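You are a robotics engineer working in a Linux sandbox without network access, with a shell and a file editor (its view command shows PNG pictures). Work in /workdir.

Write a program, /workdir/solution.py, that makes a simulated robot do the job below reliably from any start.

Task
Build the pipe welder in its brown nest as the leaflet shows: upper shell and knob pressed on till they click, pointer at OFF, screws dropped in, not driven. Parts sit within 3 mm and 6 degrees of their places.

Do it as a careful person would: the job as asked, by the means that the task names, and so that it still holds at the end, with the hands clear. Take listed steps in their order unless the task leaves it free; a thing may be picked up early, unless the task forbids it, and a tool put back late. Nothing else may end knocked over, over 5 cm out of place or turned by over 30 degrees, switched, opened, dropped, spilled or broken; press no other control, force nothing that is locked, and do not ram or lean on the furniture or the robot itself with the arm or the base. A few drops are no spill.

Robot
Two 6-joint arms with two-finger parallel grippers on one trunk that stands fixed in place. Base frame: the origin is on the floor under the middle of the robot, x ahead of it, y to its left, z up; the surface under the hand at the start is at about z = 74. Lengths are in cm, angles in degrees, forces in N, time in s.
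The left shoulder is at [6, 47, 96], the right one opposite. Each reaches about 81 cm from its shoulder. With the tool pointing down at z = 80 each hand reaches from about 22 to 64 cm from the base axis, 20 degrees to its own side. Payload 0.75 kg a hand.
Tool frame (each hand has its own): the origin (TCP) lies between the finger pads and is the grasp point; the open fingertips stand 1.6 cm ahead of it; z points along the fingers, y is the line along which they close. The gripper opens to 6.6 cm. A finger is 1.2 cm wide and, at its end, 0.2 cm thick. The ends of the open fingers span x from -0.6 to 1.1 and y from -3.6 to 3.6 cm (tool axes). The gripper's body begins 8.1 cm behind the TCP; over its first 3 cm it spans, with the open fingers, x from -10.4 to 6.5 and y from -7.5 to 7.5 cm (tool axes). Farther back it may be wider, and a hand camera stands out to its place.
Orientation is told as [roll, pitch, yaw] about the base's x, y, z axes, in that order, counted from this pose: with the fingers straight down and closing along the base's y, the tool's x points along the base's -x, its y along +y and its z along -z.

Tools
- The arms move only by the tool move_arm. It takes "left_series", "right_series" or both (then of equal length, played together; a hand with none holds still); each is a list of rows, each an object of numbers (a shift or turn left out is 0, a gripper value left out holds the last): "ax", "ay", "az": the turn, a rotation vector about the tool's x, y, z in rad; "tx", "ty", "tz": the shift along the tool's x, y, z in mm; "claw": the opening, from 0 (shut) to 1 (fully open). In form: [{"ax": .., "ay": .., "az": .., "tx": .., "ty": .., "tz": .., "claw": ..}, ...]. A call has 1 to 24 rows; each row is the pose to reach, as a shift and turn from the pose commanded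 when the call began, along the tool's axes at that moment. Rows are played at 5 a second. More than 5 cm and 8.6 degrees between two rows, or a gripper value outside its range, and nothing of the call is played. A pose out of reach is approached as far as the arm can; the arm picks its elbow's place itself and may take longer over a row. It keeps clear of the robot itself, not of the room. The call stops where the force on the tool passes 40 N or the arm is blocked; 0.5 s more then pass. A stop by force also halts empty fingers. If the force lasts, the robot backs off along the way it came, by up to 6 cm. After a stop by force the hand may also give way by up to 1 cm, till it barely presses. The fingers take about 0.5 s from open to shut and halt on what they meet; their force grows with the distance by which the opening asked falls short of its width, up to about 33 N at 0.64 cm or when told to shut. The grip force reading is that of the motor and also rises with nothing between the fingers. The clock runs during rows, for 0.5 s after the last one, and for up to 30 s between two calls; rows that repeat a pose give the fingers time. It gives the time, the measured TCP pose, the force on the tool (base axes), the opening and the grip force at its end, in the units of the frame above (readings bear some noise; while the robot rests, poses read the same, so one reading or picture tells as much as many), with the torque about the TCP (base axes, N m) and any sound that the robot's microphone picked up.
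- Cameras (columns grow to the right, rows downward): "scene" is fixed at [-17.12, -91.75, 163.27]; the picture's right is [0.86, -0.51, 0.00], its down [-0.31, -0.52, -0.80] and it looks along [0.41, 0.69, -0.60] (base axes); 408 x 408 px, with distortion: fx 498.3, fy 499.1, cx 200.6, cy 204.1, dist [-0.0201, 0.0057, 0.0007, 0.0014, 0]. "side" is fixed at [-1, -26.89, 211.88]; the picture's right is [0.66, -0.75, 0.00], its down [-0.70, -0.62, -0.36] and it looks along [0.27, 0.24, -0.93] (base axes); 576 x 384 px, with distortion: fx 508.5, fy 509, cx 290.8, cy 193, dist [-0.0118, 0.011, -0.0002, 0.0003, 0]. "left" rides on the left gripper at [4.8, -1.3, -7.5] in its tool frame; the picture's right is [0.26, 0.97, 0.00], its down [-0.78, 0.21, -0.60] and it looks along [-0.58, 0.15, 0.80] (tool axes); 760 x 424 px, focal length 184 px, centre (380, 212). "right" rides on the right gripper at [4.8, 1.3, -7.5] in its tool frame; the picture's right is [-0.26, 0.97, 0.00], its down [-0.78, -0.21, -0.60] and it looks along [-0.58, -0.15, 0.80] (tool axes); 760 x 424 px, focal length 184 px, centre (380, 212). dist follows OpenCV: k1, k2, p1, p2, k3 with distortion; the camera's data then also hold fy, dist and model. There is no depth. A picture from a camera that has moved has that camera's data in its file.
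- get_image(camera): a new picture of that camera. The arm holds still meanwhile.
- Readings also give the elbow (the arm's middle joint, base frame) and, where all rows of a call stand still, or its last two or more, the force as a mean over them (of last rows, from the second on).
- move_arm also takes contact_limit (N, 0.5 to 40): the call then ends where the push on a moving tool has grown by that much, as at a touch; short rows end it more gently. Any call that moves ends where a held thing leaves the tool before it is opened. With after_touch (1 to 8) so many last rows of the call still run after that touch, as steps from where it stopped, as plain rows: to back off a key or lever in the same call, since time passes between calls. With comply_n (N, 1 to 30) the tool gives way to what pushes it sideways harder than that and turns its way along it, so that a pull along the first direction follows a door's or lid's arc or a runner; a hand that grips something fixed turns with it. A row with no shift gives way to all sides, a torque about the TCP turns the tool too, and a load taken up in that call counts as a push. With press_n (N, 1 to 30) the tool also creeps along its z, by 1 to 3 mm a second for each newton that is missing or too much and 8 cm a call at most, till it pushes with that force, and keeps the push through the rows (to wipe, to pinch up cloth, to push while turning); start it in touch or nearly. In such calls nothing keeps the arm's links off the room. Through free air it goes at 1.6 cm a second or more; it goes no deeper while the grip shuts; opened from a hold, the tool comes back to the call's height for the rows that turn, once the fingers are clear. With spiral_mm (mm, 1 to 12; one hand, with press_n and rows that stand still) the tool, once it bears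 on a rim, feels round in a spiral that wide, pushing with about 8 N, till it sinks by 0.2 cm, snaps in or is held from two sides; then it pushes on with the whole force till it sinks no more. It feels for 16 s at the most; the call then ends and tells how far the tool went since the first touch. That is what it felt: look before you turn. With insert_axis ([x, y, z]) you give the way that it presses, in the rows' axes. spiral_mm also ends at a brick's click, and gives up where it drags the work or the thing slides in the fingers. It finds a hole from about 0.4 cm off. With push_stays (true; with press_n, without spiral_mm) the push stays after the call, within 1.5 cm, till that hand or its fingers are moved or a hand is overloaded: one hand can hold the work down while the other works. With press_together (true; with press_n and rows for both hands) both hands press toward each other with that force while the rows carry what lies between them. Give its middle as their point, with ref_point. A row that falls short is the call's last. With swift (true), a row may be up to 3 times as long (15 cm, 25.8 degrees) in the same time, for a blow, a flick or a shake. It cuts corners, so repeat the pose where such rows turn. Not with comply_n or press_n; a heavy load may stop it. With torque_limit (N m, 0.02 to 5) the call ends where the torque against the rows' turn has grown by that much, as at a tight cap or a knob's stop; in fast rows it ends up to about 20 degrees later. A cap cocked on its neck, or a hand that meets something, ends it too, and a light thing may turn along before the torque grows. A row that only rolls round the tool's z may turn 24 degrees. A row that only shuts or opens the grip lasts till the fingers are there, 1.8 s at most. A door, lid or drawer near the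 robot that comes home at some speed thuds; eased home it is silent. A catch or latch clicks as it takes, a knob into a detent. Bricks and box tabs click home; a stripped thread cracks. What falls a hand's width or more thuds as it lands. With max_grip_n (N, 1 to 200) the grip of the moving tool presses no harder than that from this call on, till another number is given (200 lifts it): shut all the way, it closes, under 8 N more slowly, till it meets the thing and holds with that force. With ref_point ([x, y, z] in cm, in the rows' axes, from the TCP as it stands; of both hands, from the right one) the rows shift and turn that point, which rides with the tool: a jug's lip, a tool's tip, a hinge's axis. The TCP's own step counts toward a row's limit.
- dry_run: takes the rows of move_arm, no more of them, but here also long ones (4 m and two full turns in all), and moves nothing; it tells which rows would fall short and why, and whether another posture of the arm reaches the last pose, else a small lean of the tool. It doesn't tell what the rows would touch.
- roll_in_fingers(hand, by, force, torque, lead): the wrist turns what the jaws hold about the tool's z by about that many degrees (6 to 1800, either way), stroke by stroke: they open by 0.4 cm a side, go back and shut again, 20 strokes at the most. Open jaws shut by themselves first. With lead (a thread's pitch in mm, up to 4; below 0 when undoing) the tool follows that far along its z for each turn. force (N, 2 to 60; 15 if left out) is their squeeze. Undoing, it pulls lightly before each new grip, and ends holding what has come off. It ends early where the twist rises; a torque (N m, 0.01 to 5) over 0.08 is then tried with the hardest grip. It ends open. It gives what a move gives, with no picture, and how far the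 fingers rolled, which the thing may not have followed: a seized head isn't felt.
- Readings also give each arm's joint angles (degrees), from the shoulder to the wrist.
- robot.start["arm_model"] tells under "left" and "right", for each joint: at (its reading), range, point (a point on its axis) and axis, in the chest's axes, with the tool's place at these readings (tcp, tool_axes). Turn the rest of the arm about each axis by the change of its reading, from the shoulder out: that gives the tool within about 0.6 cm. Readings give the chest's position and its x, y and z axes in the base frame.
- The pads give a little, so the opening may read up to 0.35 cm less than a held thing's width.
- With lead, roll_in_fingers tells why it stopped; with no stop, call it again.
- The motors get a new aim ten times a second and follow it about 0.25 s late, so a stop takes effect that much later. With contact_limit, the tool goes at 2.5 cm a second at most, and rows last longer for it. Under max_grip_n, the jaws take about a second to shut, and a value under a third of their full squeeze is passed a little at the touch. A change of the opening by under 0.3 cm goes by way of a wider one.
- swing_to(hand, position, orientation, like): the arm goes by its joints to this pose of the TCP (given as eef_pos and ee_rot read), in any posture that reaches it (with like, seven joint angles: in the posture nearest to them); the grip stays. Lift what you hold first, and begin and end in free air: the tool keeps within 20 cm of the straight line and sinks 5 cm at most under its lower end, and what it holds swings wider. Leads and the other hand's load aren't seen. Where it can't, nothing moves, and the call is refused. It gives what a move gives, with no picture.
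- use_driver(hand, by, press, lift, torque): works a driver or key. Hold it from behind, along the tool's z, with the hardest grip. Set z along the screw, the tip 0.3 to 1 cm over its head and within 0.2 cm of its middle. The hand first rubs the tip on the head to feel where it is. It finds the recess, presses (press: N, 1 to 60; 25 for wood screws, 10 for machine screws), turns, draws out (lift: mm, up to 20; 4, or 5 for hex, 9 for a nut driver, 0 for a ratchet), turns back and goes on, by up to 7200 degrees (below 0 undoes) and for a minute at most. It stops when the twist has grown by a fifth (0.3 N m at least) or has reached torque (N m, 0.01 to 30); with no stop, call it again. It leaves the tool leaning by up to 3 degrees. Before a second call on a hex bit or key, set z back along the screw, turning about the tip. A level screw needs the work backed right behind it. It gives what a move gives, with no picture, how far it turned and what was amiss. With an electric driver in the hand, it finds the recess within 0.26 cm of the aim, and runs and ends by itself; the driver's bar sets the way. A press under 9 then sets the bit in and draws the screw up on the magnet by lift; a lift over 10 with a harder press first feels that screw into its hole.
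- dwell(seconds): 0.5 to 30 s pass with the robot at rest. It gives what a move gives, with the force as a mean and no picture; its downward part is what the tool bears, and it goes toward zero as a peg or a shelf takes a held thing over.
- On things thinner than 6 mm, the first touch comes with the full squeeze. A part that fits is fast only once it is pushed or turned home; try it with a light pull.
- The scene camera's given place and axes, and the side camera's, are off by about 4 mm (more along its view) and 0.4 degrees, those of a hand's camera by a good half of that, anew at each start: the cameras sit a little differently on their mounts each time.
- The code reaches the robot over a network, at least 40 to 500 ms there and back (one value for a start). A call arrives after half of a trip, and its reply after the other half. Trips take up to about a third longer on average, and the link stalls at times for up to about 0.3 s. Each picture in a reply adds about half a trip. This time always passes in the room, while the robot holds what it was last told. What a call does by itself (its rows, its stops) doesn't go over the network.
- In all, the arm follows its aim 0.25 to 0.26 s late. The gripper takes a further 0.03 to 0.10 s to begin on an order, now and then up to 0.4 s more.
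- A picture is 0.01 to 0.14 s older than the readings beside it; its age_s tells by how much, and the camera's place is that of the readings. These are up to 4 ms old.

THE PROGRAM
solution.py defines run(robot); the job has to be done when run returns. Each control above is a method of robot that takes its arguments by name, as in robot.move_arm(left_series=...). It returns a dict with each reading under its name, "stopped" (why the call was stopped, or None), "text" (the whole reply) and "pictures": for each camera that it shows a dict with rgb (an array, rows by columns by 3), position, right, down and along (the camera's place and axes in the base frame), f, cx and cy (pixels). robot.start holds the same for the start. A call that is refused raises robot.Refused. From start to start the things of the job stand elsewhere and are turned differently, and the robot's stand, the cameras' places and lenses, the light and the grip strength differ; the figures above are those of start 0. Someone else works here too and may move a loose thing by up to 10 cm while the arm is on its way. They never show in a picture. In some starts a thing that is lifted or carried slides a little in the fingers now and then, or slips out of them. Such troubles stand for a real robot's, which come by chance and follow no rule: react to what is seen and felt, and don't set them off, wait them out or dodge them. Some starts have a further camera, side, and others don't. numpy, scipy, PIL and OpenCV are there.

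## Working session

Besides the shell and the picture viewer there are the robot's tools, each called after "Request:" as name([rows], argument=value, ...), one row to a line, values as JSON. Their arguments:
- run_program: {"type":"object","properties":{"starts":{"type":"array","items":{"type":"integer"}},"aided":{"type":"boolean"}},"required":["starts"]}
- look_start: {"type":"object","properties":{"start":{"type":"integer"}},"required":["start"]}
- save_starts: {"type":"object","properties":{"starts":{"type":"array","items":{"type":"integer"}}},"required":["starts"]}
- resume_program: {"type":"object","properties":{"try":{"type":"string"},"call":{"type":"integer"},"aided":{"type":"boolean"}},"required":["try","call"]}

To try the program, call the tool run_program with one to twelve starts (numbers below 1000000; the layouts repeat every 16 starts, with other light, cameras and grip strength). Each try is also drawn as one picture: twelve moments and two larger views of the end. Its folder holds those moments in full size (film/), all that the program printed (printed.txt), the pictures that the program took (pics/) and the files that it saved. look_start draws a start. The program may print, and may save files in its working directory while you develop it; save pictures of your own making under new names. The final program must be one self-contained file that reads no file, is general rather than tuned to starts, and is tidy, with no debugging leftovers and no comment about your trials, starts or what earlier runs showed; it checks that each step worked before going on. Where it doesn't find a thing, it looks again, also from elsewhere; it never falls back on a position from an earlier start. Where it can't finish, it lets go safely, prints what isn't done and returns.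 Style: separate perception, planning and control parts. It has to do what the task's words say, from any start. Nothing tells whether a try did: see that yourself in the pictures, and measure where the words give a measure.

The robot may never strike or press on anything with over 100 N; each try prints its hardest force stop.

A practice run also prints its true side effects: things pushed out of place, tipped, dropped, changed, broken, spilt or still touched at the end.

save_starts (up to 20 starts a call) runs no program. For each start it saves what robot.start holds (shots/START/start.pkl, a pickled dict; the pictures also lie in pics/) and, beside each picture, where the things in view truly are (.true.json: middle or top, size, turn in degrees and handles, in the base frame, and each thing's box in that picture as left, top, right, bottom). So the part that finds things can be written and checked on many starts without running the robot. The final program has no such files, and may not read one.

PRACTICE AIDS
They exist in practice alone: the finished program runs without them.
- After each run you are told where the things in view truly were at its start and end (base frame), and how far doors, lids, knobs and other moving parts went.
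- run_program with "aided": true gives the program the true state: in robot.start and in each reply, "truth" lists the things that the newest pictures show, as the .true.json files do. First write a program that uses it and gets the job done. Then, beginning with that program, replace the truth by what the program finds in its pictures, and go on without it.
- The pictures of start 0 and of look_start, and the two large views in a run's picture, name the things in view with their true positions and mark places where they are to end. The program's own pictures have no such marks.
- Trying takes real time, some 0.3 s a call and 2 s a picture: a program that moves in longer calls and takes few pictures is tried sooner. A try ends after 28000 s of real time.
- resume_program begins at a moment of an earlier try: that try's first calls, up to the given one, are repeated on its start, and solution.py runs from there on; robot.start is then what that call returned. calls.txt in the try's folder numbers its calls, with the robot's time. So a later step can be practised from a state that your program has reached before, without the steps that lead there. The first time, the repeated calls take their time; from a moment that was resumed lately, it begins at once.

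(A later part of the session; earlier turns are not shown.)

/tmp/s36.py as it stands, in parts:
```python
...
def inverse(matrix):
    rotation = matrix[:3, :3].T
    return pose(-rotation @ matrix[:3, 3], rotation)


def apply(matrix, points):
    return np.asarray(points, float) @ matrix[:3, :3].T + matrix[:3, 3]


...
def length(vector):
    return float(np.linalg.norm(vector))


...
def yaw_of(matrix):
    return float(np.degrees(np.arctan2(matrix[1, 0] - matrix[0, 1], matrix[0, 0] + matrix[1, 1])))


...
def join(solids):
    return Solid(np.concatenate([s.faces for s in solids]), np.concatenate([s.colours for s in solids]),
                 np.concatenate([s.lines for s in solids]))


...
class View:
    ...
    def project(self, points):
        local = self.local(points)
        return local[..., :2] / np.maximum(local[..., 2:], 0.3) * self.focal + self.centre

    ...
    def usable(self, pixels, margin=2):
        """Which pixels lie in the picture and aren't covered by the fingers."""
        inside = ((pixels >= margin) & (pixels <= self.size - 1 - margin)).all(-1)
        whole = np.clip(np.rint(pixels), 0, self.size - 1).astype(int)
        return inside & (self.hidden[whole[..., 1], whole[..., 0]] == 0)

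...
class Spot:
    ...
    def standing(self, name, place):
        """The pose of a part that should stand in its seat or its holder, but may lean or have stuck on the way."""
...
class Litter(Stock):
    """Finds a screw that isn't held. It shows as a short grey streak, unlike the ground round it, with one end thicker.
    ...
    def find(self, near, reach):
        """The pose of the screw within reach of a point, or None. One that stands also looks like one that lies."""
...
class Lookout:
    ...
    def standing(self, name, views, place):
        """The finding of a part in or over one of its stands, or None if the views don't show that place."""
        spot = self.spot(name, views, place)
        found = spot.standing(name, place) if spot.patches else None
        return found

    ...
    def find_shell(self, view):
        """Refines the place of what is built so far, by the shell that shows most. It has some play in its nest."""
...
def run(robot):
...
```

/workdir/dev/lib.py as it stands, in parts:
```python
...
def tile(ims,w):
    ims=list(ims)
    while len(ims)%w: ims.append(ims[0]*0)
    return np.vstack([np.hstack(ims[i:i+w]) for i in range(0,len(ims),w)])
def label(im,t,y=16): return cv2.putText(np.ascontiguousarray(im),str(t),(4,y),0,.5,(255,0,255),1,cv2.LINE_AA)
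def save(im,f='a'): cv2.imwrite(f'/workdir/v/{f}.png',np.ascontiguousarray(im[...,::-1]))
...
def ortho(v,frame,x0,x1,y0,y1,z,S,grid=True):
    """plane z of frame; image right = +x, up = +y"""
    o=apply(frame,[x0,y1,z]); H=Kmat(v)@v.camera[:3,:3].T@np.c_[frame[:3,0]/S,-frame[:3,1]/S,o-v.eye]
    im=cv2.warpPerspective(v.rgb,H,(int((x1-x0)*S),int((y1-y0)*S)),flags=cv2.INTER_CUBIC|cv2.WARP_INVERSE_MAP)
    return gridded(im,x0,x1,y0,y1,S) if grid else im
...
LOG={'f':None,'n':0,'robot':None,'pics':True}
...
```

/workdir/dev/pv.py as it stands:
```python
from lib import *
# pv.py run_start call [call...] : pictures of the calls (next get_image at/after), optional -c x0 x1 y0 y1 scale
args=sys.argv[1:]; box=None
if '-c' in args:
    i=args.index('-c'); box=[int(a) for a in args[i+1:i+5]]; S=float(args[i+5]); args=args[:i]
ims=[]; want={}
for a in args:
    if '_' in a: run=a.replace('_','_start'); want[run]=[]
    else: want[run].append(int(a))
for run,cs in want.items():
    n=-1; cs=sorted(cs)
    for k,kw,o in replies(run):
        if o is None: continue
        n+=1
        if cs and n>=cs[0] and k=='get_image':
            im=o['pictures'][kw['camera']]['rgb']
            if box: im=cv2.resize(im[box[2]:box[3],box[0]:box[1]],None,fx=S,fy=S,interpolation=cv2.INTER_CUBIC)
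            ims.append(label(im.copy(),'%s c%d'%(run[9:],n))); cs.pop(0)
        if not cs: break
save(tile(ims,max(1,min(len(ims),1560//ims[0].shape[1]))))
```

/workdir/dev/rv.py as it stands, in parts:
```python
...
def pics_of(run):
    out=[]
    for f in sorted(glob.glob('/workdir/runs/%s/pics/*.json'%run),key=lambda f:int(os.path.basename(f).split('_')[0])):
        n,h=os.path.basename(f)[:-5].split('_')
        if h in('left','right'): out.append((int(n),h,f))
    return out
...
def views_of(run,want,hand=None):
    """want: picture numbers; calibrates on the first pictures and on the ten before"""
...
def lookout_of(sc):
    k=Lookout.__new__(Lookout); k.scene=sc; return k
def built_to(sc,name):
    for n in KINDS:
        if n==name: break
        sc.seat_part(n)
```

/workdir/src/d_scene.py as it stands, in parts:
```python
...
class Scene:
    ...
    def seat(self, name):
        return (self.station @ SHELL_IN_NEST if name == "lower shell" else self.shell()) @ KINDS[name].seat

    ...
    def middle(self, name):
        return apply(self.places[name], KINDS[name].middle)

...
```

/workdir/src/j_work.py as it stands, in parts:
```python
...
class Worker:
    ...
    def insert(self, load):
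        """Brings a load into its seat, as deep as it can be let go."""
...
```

```bash
cd /workdir && ls runs/036_start121 runs/036_start121/film && tail -5 runs/036_start123/calls.txt | cut -c1-200; cat /tmp/pv.py; cat src/dc_screw.py
```

```text
runs/036_start121:
calls.txt
film
film.png
pics
printed.txt
solution.py

runs/036_start121/film:
00_0s.png
01_37s.png
02_74s.png
03_161s.png
04_229s.png
05_320s.png
06_441s.png
07_615s.png
08_807s.png
09_994s.png
10_1161s.png
11_1296s.png
853 1381.3 s move_arm
854 1381.5 s get_image
855 1386.3 s move_arm
856 1386.5 s get_image
857 1391.2 s move_arm
import sys; sys.path.insert(0,'/workdir/dev')
from lib import *
run=sys.argv[1]; a,b=int(sys.argv[2]),int(sys.argv[3]); cols=int(sys.argv[4]) if len(sys.argv)>4 else 4
ims=[]
for f in sorted(glob.glob('/workdir/runs/%s/pics/*.png'%run),key=lambda f:int(os.path.basename(f).split('_')[0])):
    n=int(os.path.basename(f).split('_')[0])
    if a<=n<=b and ('left' in f or 'right' in f):
        im=cv2.imread(f)[...,::-1]; cx=380+(-18 if 'right' in f else 18)*0
        c=im[90:330,260:500]; c=cv2.resize(c,None,fx=1.6,fy=1.6,interpolation=cv2.INTER_CUBIC)
        ims.append(label((255*(c/255.)**.75).astype(np.uint8),os.path.basename(f)))
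save(tile(ims,cols))


class RodSight:
    """A thin held part in some pictures. The fingers hide most of its edges, so it is found by its two ends,
    which stay put in the pictures while the ground moves.

    head and end tell how far its upper and lower ends lie from where they are expected, across the picture
    and up along the part. place is its expected pose in the last view.
    """

    STEP = 0.025
    HEAD = PIVOT = np.array([0.0, 0.0, 2.56])

    def __init__(self, views, place):
        self.views, self.place = views, place
        ray = unit(apply(place, self.HEAD / 2) - views[-1].eye)
        across = unit(np.cross(place[:3, 2], ray))
        self.axes = np.array([across, np.cross(ray, across)])
        self.slant = float(place[:3, 2] @ self.axes[1])
        self.head, self.end = np.zeros((2, 2))
        self.head_noise = self.end_noise = 1.0

    def _colours(self, point, offsets):
        pixels = self.views[-1].project(apply(self.place, point) + offsets @ self.axes)
        return np.array([view.colours(pixels) for view in self.views])

    def pose(self, slide, swing, closing):
        """The part's likeliest pose, if it may have slid and its tip swung by so much since it was last measured."""
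        pivot = apply(self.place, self.PIVOT)
        information = belief(slide, np.degrees(swing / self.PIVOT[2])) + np.outer(*[np.r_[closing, 0, 0, 0] / 0.02] * 2)
        pull = np.zeros(6)
        for point, offset, noise in ((self.HEAD, self.head, self.head_noise), (np.zeros(3), self.end, self.end_noise)):
            rows = np.c_[self.axes, np.cross(apply(self.place, point) - pivot, self.axes)] / noise
            information, pull = information + rows.T @ rows, pull + rows.T @ offset / noise
        return nudged(self.place @ pose(self.PIVOT), np.linalg.solve(information, pull)) @ pose(-self.PIVOT)


def pointing(head, point):
    """The pose of a screw with its head at one point and its shank toward another."""
    axis = unit(head - point)
    return pose(head, spin(unit(np.cross(UP, axis)) * np.arccos(min(axis[2], 1.0)))) @ pose(-RodSight.HEAD)


class ScrewSight(RodSight):
    """A held screw. Its shank shows as a band of one colour, unlike what lies to either side of it.

    sunk: how much of it a hole hides. clarity: how sharply the band ends.
    """

    CONTRASTS = np.array([[0.12, 0.12, 0.12], [0.7, -0.7, 0], [0.45, 0.45, -0.9]])

    def __init__(self, views, place, sunk=0.0):
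        super().__init__(views, place)
        span = (self.HEAD[2] - sunk) * self.slant
        rises, sides = np.arange(max(span - 0.6, 0.3), -1.0, -self.STEP), np.arange(-0.7, 0.71, self.STEP)
        middles = np.stack(np.broadcast_arrays(sides[:, None] * (1 - rises / max(span, 0.7)), rises), -1)
        votes = self._votes(sunk * UP, middles, (rises > 0.15) & (rises < 0.8))
        scores = np.cumsum(votes, 1) * self.STEP - 0.4 * rises ** 2 - 1.0 * sides[:, None] ** 2
        side, end = np.unravel_index(scores.argmax(), scores.shape)
        self.end = middles[side, end] - [0, 0.04]
        self.clarity = float(votes[side, max(end - 12, 0):end + 1].mean() - votes[side, end:end + 12].mean())
        self.end_noise = 0.05 / np.clip(self.clarity, 0.1, 0.9) ** 1.5

    def _votes(self, origin, middles, shank):
        """For points on some lines from the head, how much more they look like its shank than like the ground."""
        left, *inner, right = (self._colours(origin, middles + [side, 0]) @ self.CONTRASTS.T
                               for side in (-0.25, -0.06, 0, 0.06, 0.25))
        inner, between = np.mean(inner, 0), right - left
        spread = np.sum(between ** 2, -1)
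        ground = left + np.clip(np.sum((inner - left) * between, -1) / (spread + 1), 0.1, 0.9)[..., None] * between
        own = np.median(inner[:, :, shank], (0, 2))[:, None]
        contrast = own - ground
        strength = np.sum(contrast ** 2, -1)
        share = np.clip(np.sum((inner - ground) * contrast, -1) / (strength + 1), 0, 1)
        grey = np.interp(np.linalg.norm(own[..., 1:], axis=-1) / (own[..., 0] + 5), (0.8, 1.8), (1, 0))
        return ((2 * share * grey - 1) * strength / (strength + 200 + 0.15 * spread)).mean(0)


class StemSight(RodSight):
    """A held indicator. Its ends are where its hue stops."""

    HEAD, PIVOT = np.array([0.0, 0.0, 2.8]), np.array([0.0, 0.0, 1.95])

    def __init__(self, views, place, kind):
        super().__init__(views, place)
        extent = (apply(place, kind.shape.corners()) - apply(place, self.PIVOT)) @ self.axes[1]
        rises = np.arange(extent.min() - 1.0, extent.max() + 0.6, self.STEP)
        offsets = np.stack(np.broadcast_arrays(np.array([-0.12, 0, 0.12])[:, None], rises), -1)
        colours, channel = self._colours(self.PIVOT, offsets), int(np.argmax(kind.colours[0]))
        rest = np.delete(colours, channel, -1).max(-1) * (1.25 if channel == 0 else 1.0)
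        hue = (colours[..., channel] - rest) / (colours.sum(-1) + 40)
        hue = hue.max(1).min(0)
        own = np.median(hue[np.abs(rises) < 0.2])
        if own > 0.06:
            votes = np.clip(hue / own - 0.55, -0.25, 0.25) * self.STEP
            sums = np.cumsum(votes)
            head = rises[(sums - 0.1 * (rises - extent.max()) ** 2).argmax()] - extent.max() + 0.04
            end = rises[(sums + 0.05 * (rises - extent.min()) ** 2).argmin()] - extent.min() - 0.13
            if abs(end) > 0.2:
                self.head, self.end = np.array([0, head]), np.array([0, end])
                self.head_noise, self.end_noise = 0.15, 0.08


class Litter(Stock):
    """Finds a screw that isn't held. It shows as a short grey streak, unlike the ground round it, with one end thicker.

    PATTERN: points along and across a lying screw from its middle, and how much a streak counts at each.
    TRUST, ON_END: what is added to the score of a screw that stands in its hole, or on open ground.
    """

    CELL, TRUST, ON_END = 0.125, 0.13, 0.14
    PATTERN = np.array([(along, 0, 0.1) for along in np.linspace(-1.15, 1.25, 10)]
                       + [(along, side, -0.04) for along in np.linspace(-1.2, 0.6, 6) for side in (-0.36, 0.36)]
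                       + [(along, side, 0.03) for along in (1.12, 1.28) for side in (-0.17, 0.17)]
                       + [(along, side, -0.06) for along in (-1.15, -0.95) for side in (-0.22, 0.22)]
                       + [(along, 0, -0.1) for along in (-2.0, -1.7, -1.5, 1.55, 1.75, 2.0)]
                       + [(1.2, side, -0.04) for side in (-0.5, 0.5)])

    def __init__(self, scene, views, name):
        super().__init__(scene, views, [name])
        self.hide(join([LABEL.moved(scene.seat("upper shell"))] + [
            KINDS[other].shape.moved(place) for other, place in scene.places.items() if KINDS[other].weight]), 1)
        self.kind, self.stands = KINDS[name], scene.stands(name)
        self.streaks = [self._streaks(evidence) for evidence in self.evidences]
        level, highest = (self.ground.height(self.points.reshape(-1, 3), margin)[0].reshape(self.points.shape[:2])
                          for margin in (0.0, 0.7))
        self.points[..., 2] = scene.station[2, 3] + level + 0.22
        brink = apply(inverse(scene.station), self.points)[..., 1] < BENCH_EDGE
        self.uneven = np.clip(2 * (highest - cv2.erode(level, np.ones((9, 9), np.uint8)) + brink) - 0.3, 0, 1)

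    @staticmethod
    def _streaks(evidence):
        """How much each pixel looks like a thin grey thing."""
        rgb = evidence.rgb.clip(0, 255).astype(np.uint8)
        own, ground = rgb.astype(np.float32), cv2.medianBlur(rgb, 15).astype(np.float32)
        tint, ground_tint = tint_of(own), tint_of(ground)
        brighter = (own - ground).mean(2) / (ground.mean(2) + 20)
        contrast = np.hypot(np.maximum(brighter / 0.22, -brighter / 0.7),
                            (ground_tint - tint).clip(0) / (0.008 + 0.4 * ground_tint))
        grey = np.clip((0.12 + 0.9 * ground_tint - tint) / 0.1, 0, 1) * np.clip((own.max(2) - 45) / 25, 0, 1)
        return contrast.clip(0, 1) * grey * np.clip(0.6 + 10 * evidence.surprise.astype(np.float32), 0, 1)

    def _seen(self, points):
        """How clearly the views show a streak at some points."""
        total, weight = 0.0, 0.1
        for evidence, streaks in zip(self.evidences, self.streaks):
            worth, pixels = evidence.worth(points)[1], evidence.view.project(points).astype(np.float32)
            total, weight = total + worth * cv2.remap(streaks, pixels, None, cv2.INTER_LINEAR), weight + worth
        return total / weight

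    def _improve(self, flat):
        """The best score and pose near a guess: a screw's middle, and the yaw and the slope toward its head."""
        guess, changes = flat, np.array(list(itertools.product((0, -1, 1), repeat=5))) * [0.15, 0.15, 0.2, 0.12, 0.18]
        for step in (1, 1, 0.6, 0.6, 0.35, 0.35, 0.2):
            guesses = guess + step * changes
            axes = Rotation.from_euler("yz", guesses[:, [4, 3]] * [-1, 1]).as_matrix().transpose(0, 2, 1)
            scores = self._seen(guesses[:, None, :3] + self.PATTERN[:, :2] @ axes[:, :2]) @ self.PATTERN[:, 2]
            scores -= np.abs(guesses - flat) @ [0, 0, 0.15, 0, 0.12] + (guesses[:, 2] < flat[2] - 0.07)
            guess = guesses[scores.argmax()]
        if (np.abs(guess - flat)[[2, 4]] < 0.2).all():
            guess[[2, 4]] = flat[[2, 4]]
        place = flat_pose(*guess[:3], np.degrees(guess[3])) @ turn("y", 90 - np.degrees(guess[4]))
        return scores.max(), place @ pose(-self.kind.middle)

    def _lying(self, window, inside):
        """The best score and pose of a screw that lies in a part of the grid."""
        points, uneven, yaws, scores = self.points[window], self.uneven[window], np.arange(0, 360, 10), []
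        chart = self._seen(points).astype(np.float32)
        for yaw in yaws:
            kernel = np.zeros((35, 35), np.float32)
            cells = np.rint(self.PATTERN[:, :2] @ turn("z", -yaw)[:2, :2] / self.CELL).astype(int) + 17
            np.add.at(kernel, (cells[:, 1], cells[:, 0]), self.PATTERN[:, 2])
            scores.append(cv2.filter2D(chart, -1, kernel))
        best = np.where(inside, np.max(scores, 0) - 0.12 * uneven, -1)
        yaws, found = yaws[np.argmax(scores, 0)] + yaw_of(self.scene.station), []
        while len(found) < 10 and best.max() > -1:
            cell = np.unravel_index(best.argmax(), best.shape)
            for flip in (0, 180):
                score, place = self._improve(np.r_[points[cell], np.radians(yaws[cell] + flip), 0.05])
                found.append((score - 0.2 * uneven[cell], place))
            best[np.linalg.norm((points - points[cell])[..., :2], axis=2) < 1.5] = -1
        return max(found, key=lambda item: item[0])

    def _standing(self, heads, axes=UP):
        """The best score and pose among some standing screws. A head shows as a disc, a bare shank as a band."""
        axes, drops = np.broadcast_to(axes, heads.shape), np.linspace(0.35, 2.45, 8)
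        shanks = heads[:, None] - drops[:, None] * axes[:, None]
        below, own = self.ground.height(shanks.reshape(-1, 3), 0.0)
        bare, scores = (own > below + 0.05).reshape(len(heads), -1), []
        for evidence, streaks in zip(self.evidences, self.streaks):
            def seen(points):
                return cv2.remap(streaks, evidence.view.project(points).astype(np.float32), None, cv2.INTER_LINEAR)

            rays = heads - evidence.view.eye
            rays /= np.linalg.norm(rays, axis=1, keepdims=True)
            slant = np.linalg.norm(np.cross(rays, axes), axis=1, keepdims=True)
            across = np.cross(rays, axes) / (slant + 1e-6)
            plane, flank = np.stack([across, np.cross(across, rays)], 1), 0.36 * across[:, None]
            disc = seen(heads[:, None] + np.r_[[(0, 0)], circle(0, 0, 0.15, 4)] @ plane).mean(1)
            ring = np.sort(seen(heads[:, None] + circle(0, 0, 0.48, 8) @ plane), 1)[:, :-1].mean(1)
            band = seen(shanks) - 0.35 * (1 + seen(shanks + flank) + seen(shanks - flank))
            band *= bare * (evidence.worth(shanks)[1] > 0) * (drops * slant > 0.25) * np.sqrt(slant)
            unseen = evidence.worth(heads)[1] == 0
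            scores.append(np.ma.array(0.5 * disc - 0.35 * ring + 0.14 * band.sum(1), mask=unseen))
        scores = np.ma.array(scores)
        witnesses = np.minimum((scores.count(0) + 1) / (min(len(scores), 2) + 1), 1)
        scores = (scores.mean(0) + scores.min(0)).filled(0) / 2 * witnesses
        best = scores.argmax()
        return scores[best], pointing(heads[best], heads[best] - axes[best])

    def _on_end(self, window, inside):
        """The best score and pose of a screw that stands on its tip in a part of the grid."""
        heads = self.points[window] + RodSight.HEAD - 0.2 * UP
        likely = np.argsort(-self._seen(heads)[inside])[:2000]
        return self._standing(heads[inside][likely])

    def _askew(self, stand):
        """The best score and pose of a screw that has stuck in a hole's wall, or leans on its rim."""
        head, rim = apply(stand, RodSight.HEAD), self.ground.height(stand[None, :3, 3], 0.4)
        stuck = np.vstack([head + grid_of_shifts(0.8, 0.1) + lift * UP for lift in (0.25, 0.45)])
        axes = np.array([spin(np.radians([*lean, 0]))[:, 2] for angle in (12, 24, 36, 48)
                         for lean in circle(0, 0, angle, 16)] * 4)
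        leaning = apply(stand, (rim[0] - rim[1]) * UP) + axes * np.repeat([1.4, 1.7, 2.0, 2.3], len(axes) // 4)[:, None]
        return max(self._standing(stuck), self._standing(leaning, axes), key=lambda item: item[0])

    def in_hole(self, stand):
        """How well the views bear out a screw that stands in a hole as it should."""
        heads = apply(stand, RodSight.HEAD) + grid_of_shifts(0.15, 0.05)
        return self._standing(np.vstack([heads + lift * UP for lift in (-0.1, 0, 0.1)]))[0]

    def find(self, near, reach):
        """The pose of the screw within reach of a point, or None. One that stands also looks like one that lies."""
        inside = np.linalg.norm((self.points - near)[..., :2], axis=2) < reach
        if not inside.any() or not self.evidences:
            return None
        window = tuple(np.s_[max(cells.min() - 17, 0):cells.max() + 18] for cells in np.nonzero(inside))
        found = [self._on_end(window, inside[window])]
        for stand in self.stands:
            if length((stand[:3, 3] - near)[:2]) < reach + 0.5:
                found += [(self.in_hole(stand) + self.TRUST, stand), self._askew(stand)]
        score, place = max(found, key=lambda item: item[0])
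        note("upright", np.array([item[0] for item in found]), apply(inverse(self.scene.station), apply(place, self.kind.middle)), lean_of(place))
        if score > 0.55:
            return place
        found += [(found[0][0] + self.ON_END, found[0][1]), self._lying(window, inside[window])]
        score, place = max(found, key=lambda item: item[0])
        note("litter", found[-1][0], score, apply(inverse(self.scene.station), apply(place, self.kind.middle)), lean_of(place))
        return place if score > 0.5 else None
```

View /workdir/runs/036_start121/film.png

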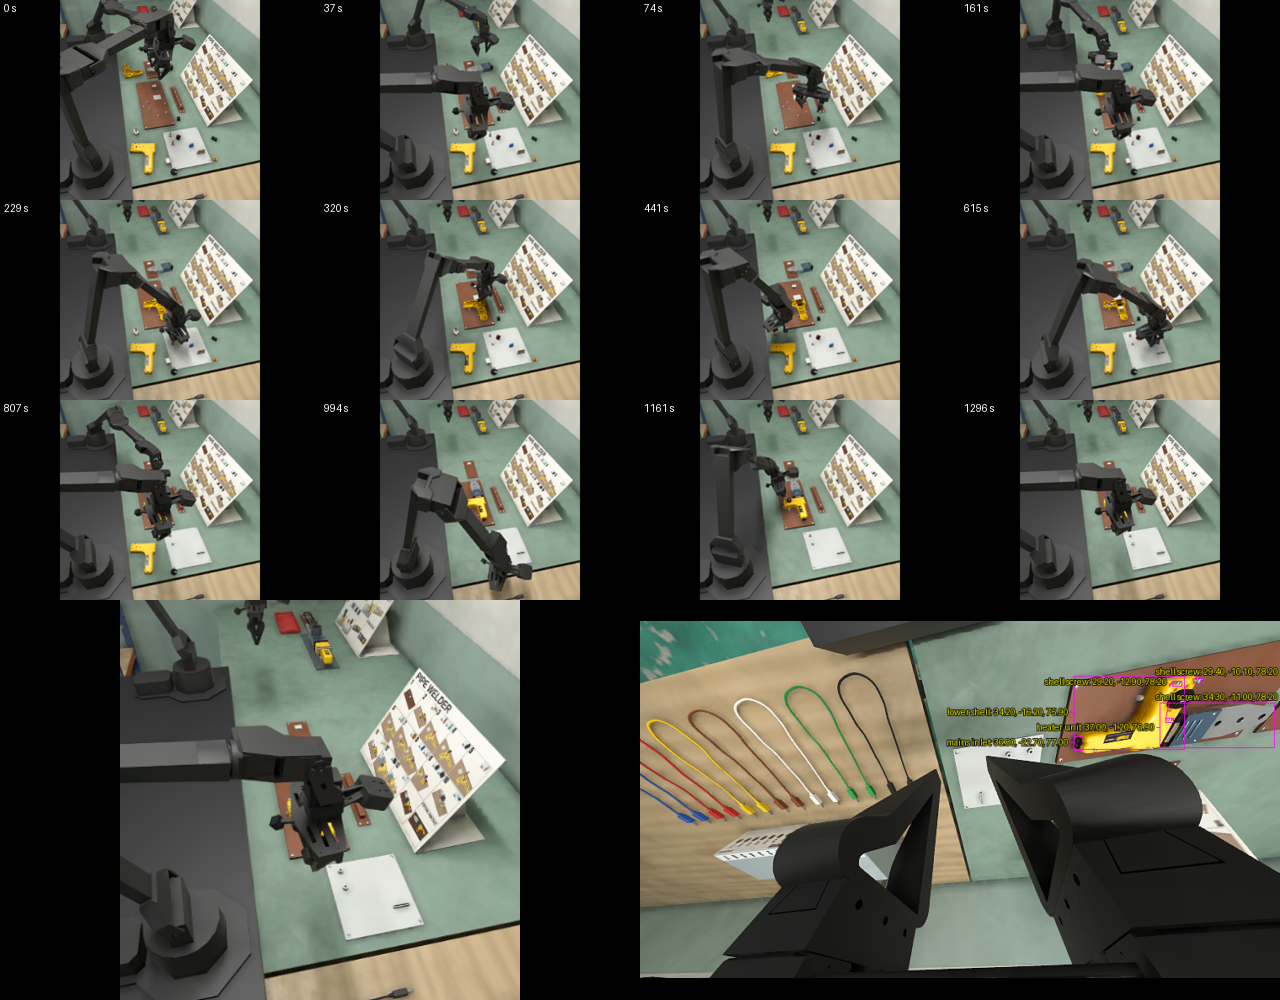

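View /workdir/runs/036_start123/film.png

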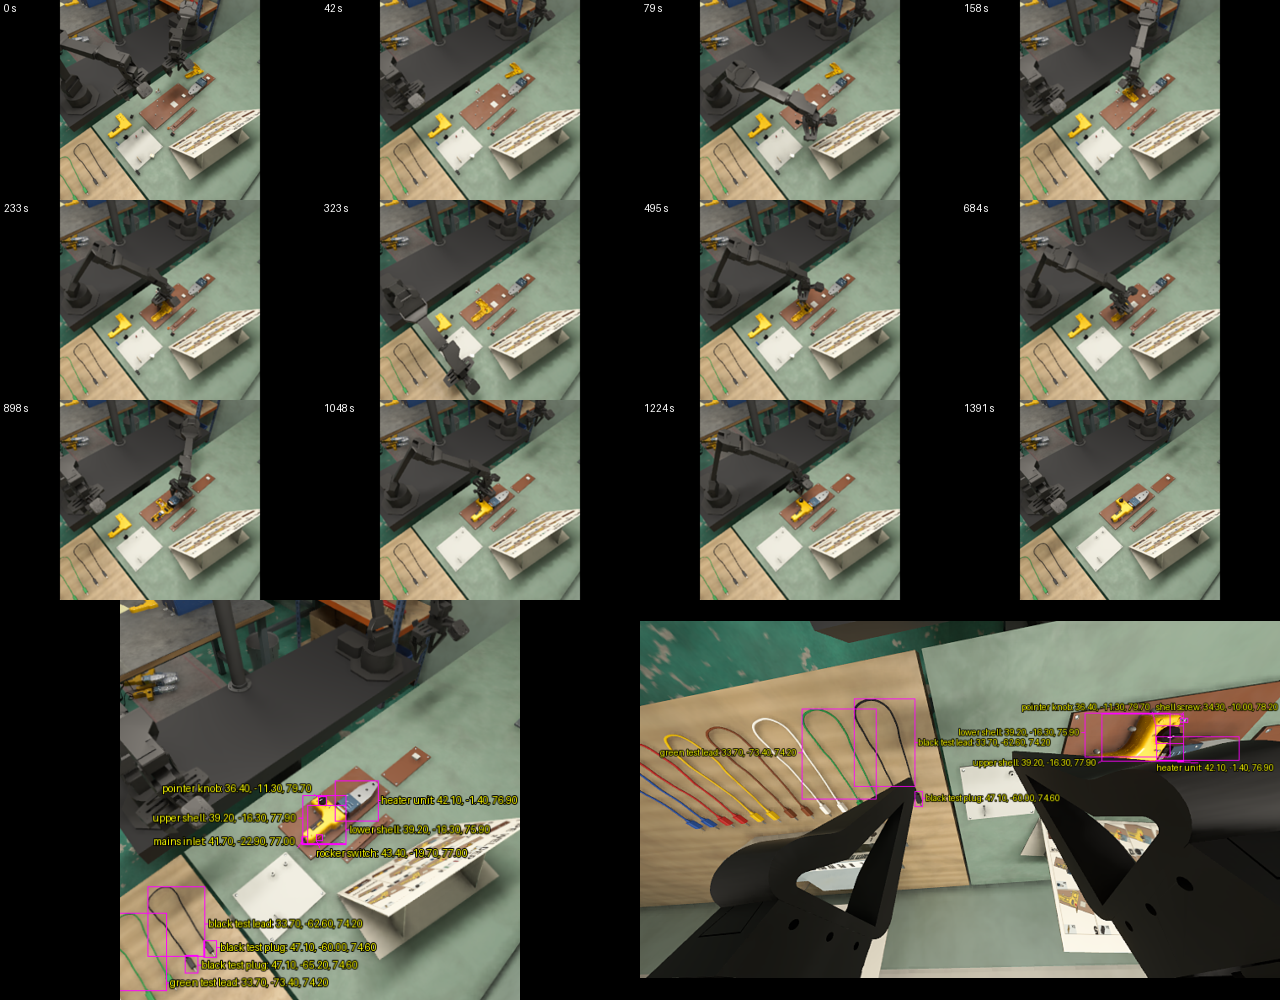

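```bash
cd /workdir && cat > /tmp/fin.py <<'EOF'
import sys; sys.path.insert(0,'/workdir/dev')
from rv import *
from multiprocessing import Pool
def job(run):
    P=pics_of(run); want=[P[-1][0]]
    if run.endswith('123'): want=[x[0] for x in P[-12:]]
    sc,V=views_of(run,want); built_to(sc,'screw 1'); k=lookout_of(sc)
    v=min(V.values(),key=lambda v:length(v.eye-sc.middle('upper shell')))
    k.find_shell(v); seat=sc.seat('pointer knob')
    f=k.standing('pointer knob',[v],seat); y=yaw_of(inverse(seat)@f.place) if f else 999
    return label(ortho(v,sc.seat('upper shell'),-8.5,8,-7,7,1.9,24),'%s knob %.1f'%(run[-3:],y))
runs=['%s_start%d'%(sys.argv[1],s) for s in range(int(sys.argv[2]),int(sys.argv[3])+1)]
with Pool(2) as p: ims=p.map(job,runs)
save(tile(ims,4))
EOF
time python /tmp/fin.py 036 112 123 && cp v/a.png v/fin.png; grep -n "left the tool" runs/036_start123/calls.txt | head; ls runs/036_start123/pics | grep png | tail -45 | tr '\n' ' '; awk '$2>1244 && $2<1285' runs/036_start123/calls.txt | tr '\n' ';'
```

```text
764_right.png 771_right.png 773_right.png 775_right.png 777_right.png 792_right.png 794_right.png 804_right.png 806_right.png 813_right.png 815_right.png 823_right.png 830_right.png 832_right.png 849_right.png 851_right.png 853_right.png 855_right.png 858_right.png 860_right.png 862_right.png 864_right.png 866_right.png 868_right.png 870_right.png 872_right.png 874_right.png 877_left.png 879_left.png 881_left.png 883_left.png 885_left.png 887_left.png 890_right.png 892_right.png 894_right.png 896_right.png 898_right.png 900_right.png 903_right.png 905_right.png 907_right.png 909_right.png 911_right.png 913_right.png 774 1244.6 s move_arm;775 1244.7 s get_image;776 1249.2 s move_arm;777 1249.3 s get_image;778 1251.3 s move_arm;779 1253.2 s move_arm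;780 1255.0 s move_arm;781 1255.9 s move_arm;782 1256.8 s move_arm;783 1257.7 s move_arm;784 1259.5 s move_arm;785 1260.8 s move_arm;786 1261.6 s move_arm;787 1262.5 s move_arm;788 1263.4 s move_arm;789 1265.3 s move_arm;790 1267.5 s move_arm;791 1269.0 s move_arm;792 1270.0 s swing_to;793 1273.1 s move_arm;794 1273.2 s get_image;795 1277.1 s move_arm;796 1277.2 s get_image;797 1281.8 s move_arm;798 1281.9 s get_image;
real	0m10.856s
user	0m16.519s
sys	0m0.779s
```

View /workdir/v/fin.png

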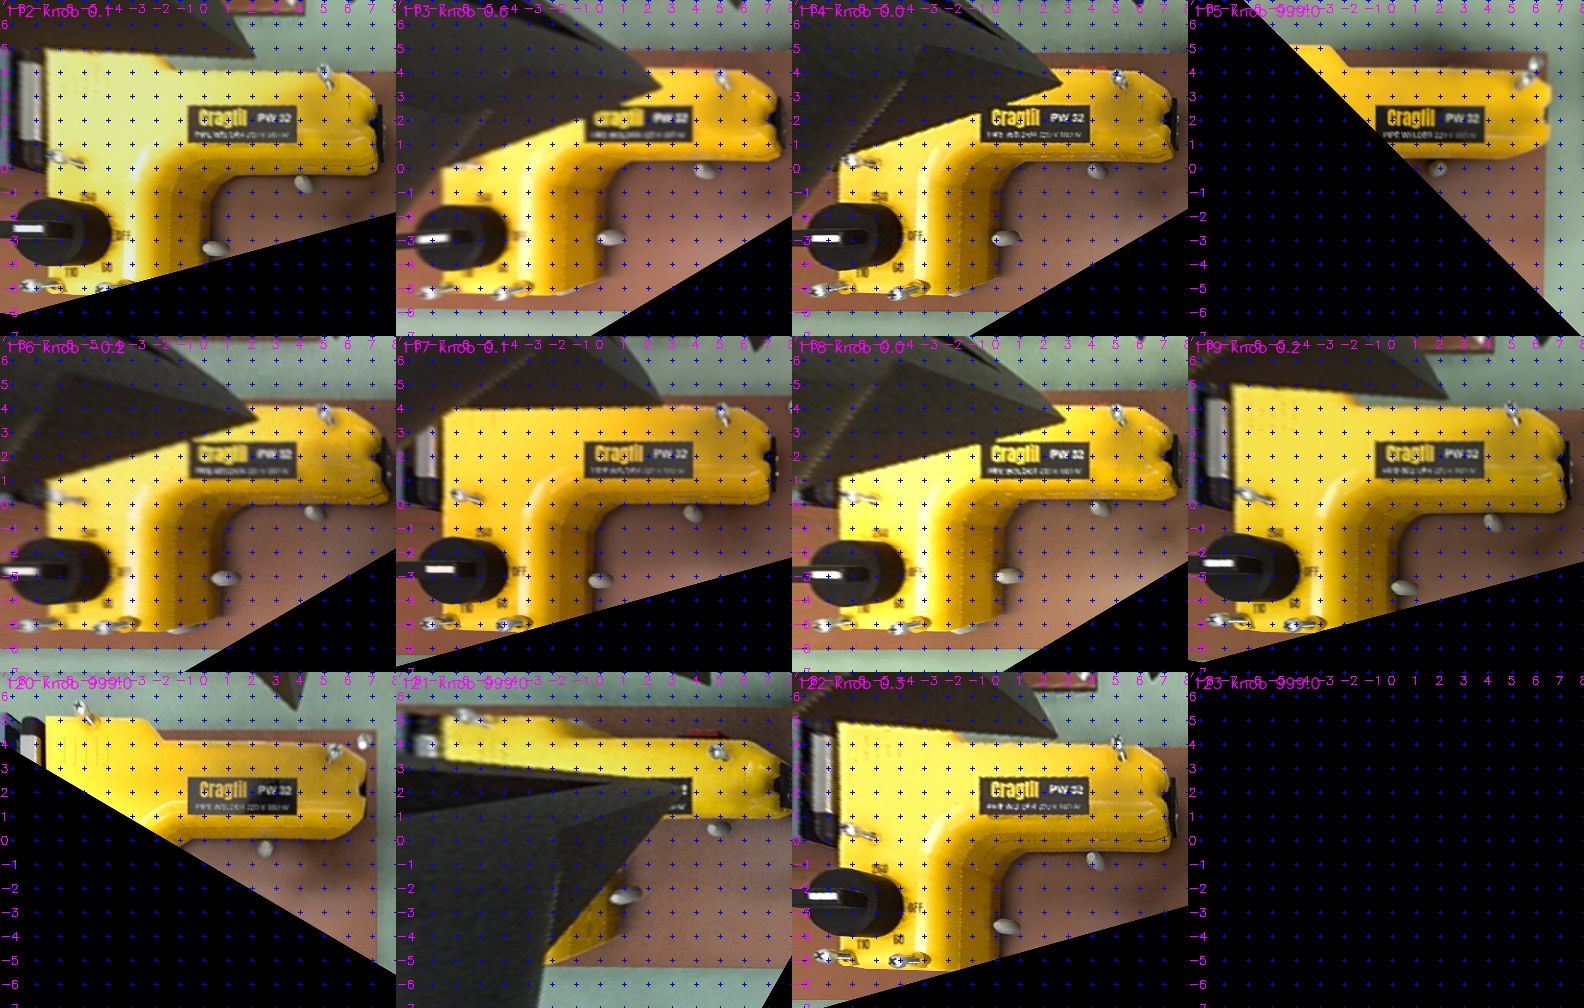

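```bash
cd /workdir && cat > /tmp/l123.py <<'EOF'
import sys; sys.path.insert(0,'/workdir/dev')
from rv import *
import pickle
run='036_start123'; P=[x[0] for x in pics_of(run) if x[0]>=830]
sc,V=views_of(run,P); built_to(sc,'screw 4'); pickle.dump((sc,V),open('/tmp/l123.pkl','wb'))
pt=np.array([47.9,-15.7,74.2]); print(apply(inverse(sc.station),pt)); ims=[]
for n,v in V.items():
    u=v.project(pt[None]); d=length(v.eye-pt); ok=v.usable(u)[0]
    print(n,round(d,1),ok,np.round(apply(inverse(sc.station),v.eye),0),round(v.sup,2))
    if ok and d<32: ims.append(label(ortho(v,sc.station,3,13,5,15,0.2,30),n))
save(tile(ims,5))
LOG['f']=sys.stdout; sc.places.pop('screw 4')
near=apply(sc.station,[3.5,13.5,1])
for vs in ([849,851],[853,855,858,860,862],[n for n in V if n>862]):
    print(vs,Litter(sc,[V[n] for n in vs],'screw 4').find(near,16) is not None)
EOF
cat > /tmp/k113.py <<'EOF'
import sys; sys.path.insert(0,'/workdir/dev')
from rv import *
for run in ('036_start113','036_start120'):
    P=[x[0] for x in pics_of(run)][-42:]
    sc,V=views_of(run,P); built_to(sc,'screw 1'); k=lookout_of(sc); r=[]
    for n,v in V.items():
        seat=sc.seat('pointer knob')
        if length(v.eye-seat[:3,3])>20 or not v.usable(v.project(apply(seat,[[0,0,1.6]])))[0]: continue
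        k.find_shell(v); seat=sc.seat('pointer knob'); f=k.standing('pointer knob',[v],seat)
        if f and f.plausible: r.append('%d:%.1f(%.2f)'%(n,yaw_of(inverse(seat)@f.place),f.fit.support))
    print(run,P[0],' '.join(r))
EOF
python /tmp/k113.py > /tmp/k113.txt 2>&1 & python /tmp/l123.py 2>&1 | cut -c1-170; wait; cat /tmp/k113.txt; awk '$2>1120 && $2<1168' runs/036_start113/calls.txt | tr '\n' ';'
```

```text
[7.7 8.7 0.2]
877 37.1 False [-14. -12.  22.] 0.71
879 47.7 True [-29. -13.  22.] 0.68
881 59.6 True [-43. -14.  22.] 0.63
883 55.5 False [-43.   0.  22.] 0.53
885 42.8 False [-29.   8.  22.] 0.65
887 32.5 True [-17.   4.  21.] 0.65
830 26.0 True [  1. -12.  15.] 0.61
832 11.4 False [ 9.  9. 12.] 0.35
849 26.4 True [ 4. -3. 24.] 0.6
851 24.6 True [12.  3. 24.] 0.54
853 27.7 True [  5. -12.  18.] 0.66
855 23.2 True [12. -5. 18.] 0.52
858 16.9 True [ 2.  7. 16.] 0.47
860 16.0 True [10. 12. 16.] 0.46
862 22.6 True [ 8.  2. 22.] 0.51
864 23.8 True [15.  2. 22.] 0.52
866 21.7 True [ 8.  9. 22.] 0.47
868 23.6 True [ 1.  2. 22.] 0.54
870 25.7 True [ 8. -5. 22.] 0.5
872 23.6 True [11. -5. 19.] 0.38
874 24.2 True [20.  0. 19.] 0.59
890 30.2 True [  8. -12.  22.] 0.6
892 34.1 True [ 22. -13.  22.] 0.62
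894 42.4 True [ 36. -14.  22.] 0.64
896 36.6 False [36. -0. 22.] 0.66
898 27.3 True [22.  0. 22.] 0.66
900 23.2 True [ 6.  1. 22.] 0.5
903 20.8 True [ 9.  9. 21.] 0.5
905 25.9 True [21. 13. 22.] 0.53
907 35.5 True [36. 12. 22.] 0.6
909 33.2 False [32. 19. 21.] 0.0
911 14.8 False [17. 11. 11.] 0.58
913 23.2 False [27. 15. 12.] 0.71
0 c0 upright [0.33 0.06 -0.01] [16.25 6.38 2.38] 0.00 
0 c0 litter 0.43 0.47 [16.25 6.38 2.38] 0.00 
[849, 851] False
0 c0 upright [0.28 0.05 -0.07] [1.88 1.88 6.22] 0.00 
0 c0 litter 0.66 0.66 [7.63 8.78 0.22] 87.14 
[853, 855, 858, 860, 862] True
0 c0 upright [0.26 0.03 -0.11] [1.12 1.25 2.38] 0.00 
0 c0 litter 0.38 0.40 [1.12 1.25 2.38] 0.00 
[877, 879, 881, 883, 885, 887, 864, 866, 868, 870, 872, 874, 890, 892, 894, 896, 898, 900, 903, 905, 907, 909, 911, 913] False
036_start113 689 785:1.3(0.52) 787:5.9(0.44) 799:2.4(0.46) 808:1.3(0.42) 830:1.5(0.53) 832:1.2(0.43) 841:1.1(0.40) 850:1.5(0.43) 758:7.2(0.40) 760:6.4(0.30) 866:5.0(0.28) 881:5.1(0.30) 901:0.1(0.40) 914:0.2(0.28) 934:6.7(0.29) 952:5.4(0.27) 954:2.4(0.34) 964:0.4(0.27) 966:1.6(0.35) 975:0.6(0.30) 982:0.7(0.28)
036_start120 596 652:0.1(0.31) 659:-0.2(0.41) 661:-0.0(0.35) 689:-0.4(0.38) 701:-0.8(0.39) 724:-0.5(0.32) 726:-0.1(0.31) 736:-0.3(0.32) 744:-0.4(0.34) 762:-0.6(0.37) 785:0.1(0.36) 801:-0.8(0.41) 820:-0.1(0.38) 837:-0.8(0.34) 850:-0.9(0.31)
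682 1121.2 s move_arm;683 1122.2 s move_arm;684 1123.8 s move_arm;685 1127.2 s move_arm;686 1128.8 s move_arm;687 1128.9 s get_image;688 1130.8 s move_arm;689 1132.6 s move_arm;690 1133.6 s move_arm;691 1134.6 s move_arm;692 1135.6 s move_arm;693 1136.6 s move_arm;694 1136.7 s get_image;695 1138.0 s move_arm;696 1140.0 s move_arm;697 1142.1 s move_arm;698 1144.1 s move_arm;699 1145.3 s move_arm;700 1146.1 s move_arm;701 1147.4 s move_arm;702 1149.2 s move_arm;703 1150.0 s move_arm;704 1150.1 s get_image;705 1156.0 s move_arm;706 1156.1 s get_image;707 1158.0 s move_arm;708 1159.8 s move_arm;709 1160.8 s move_arm;710 1161.8 s move_arm;711 1162.8 s move_arm;712 1164.8 s move_arm;
```

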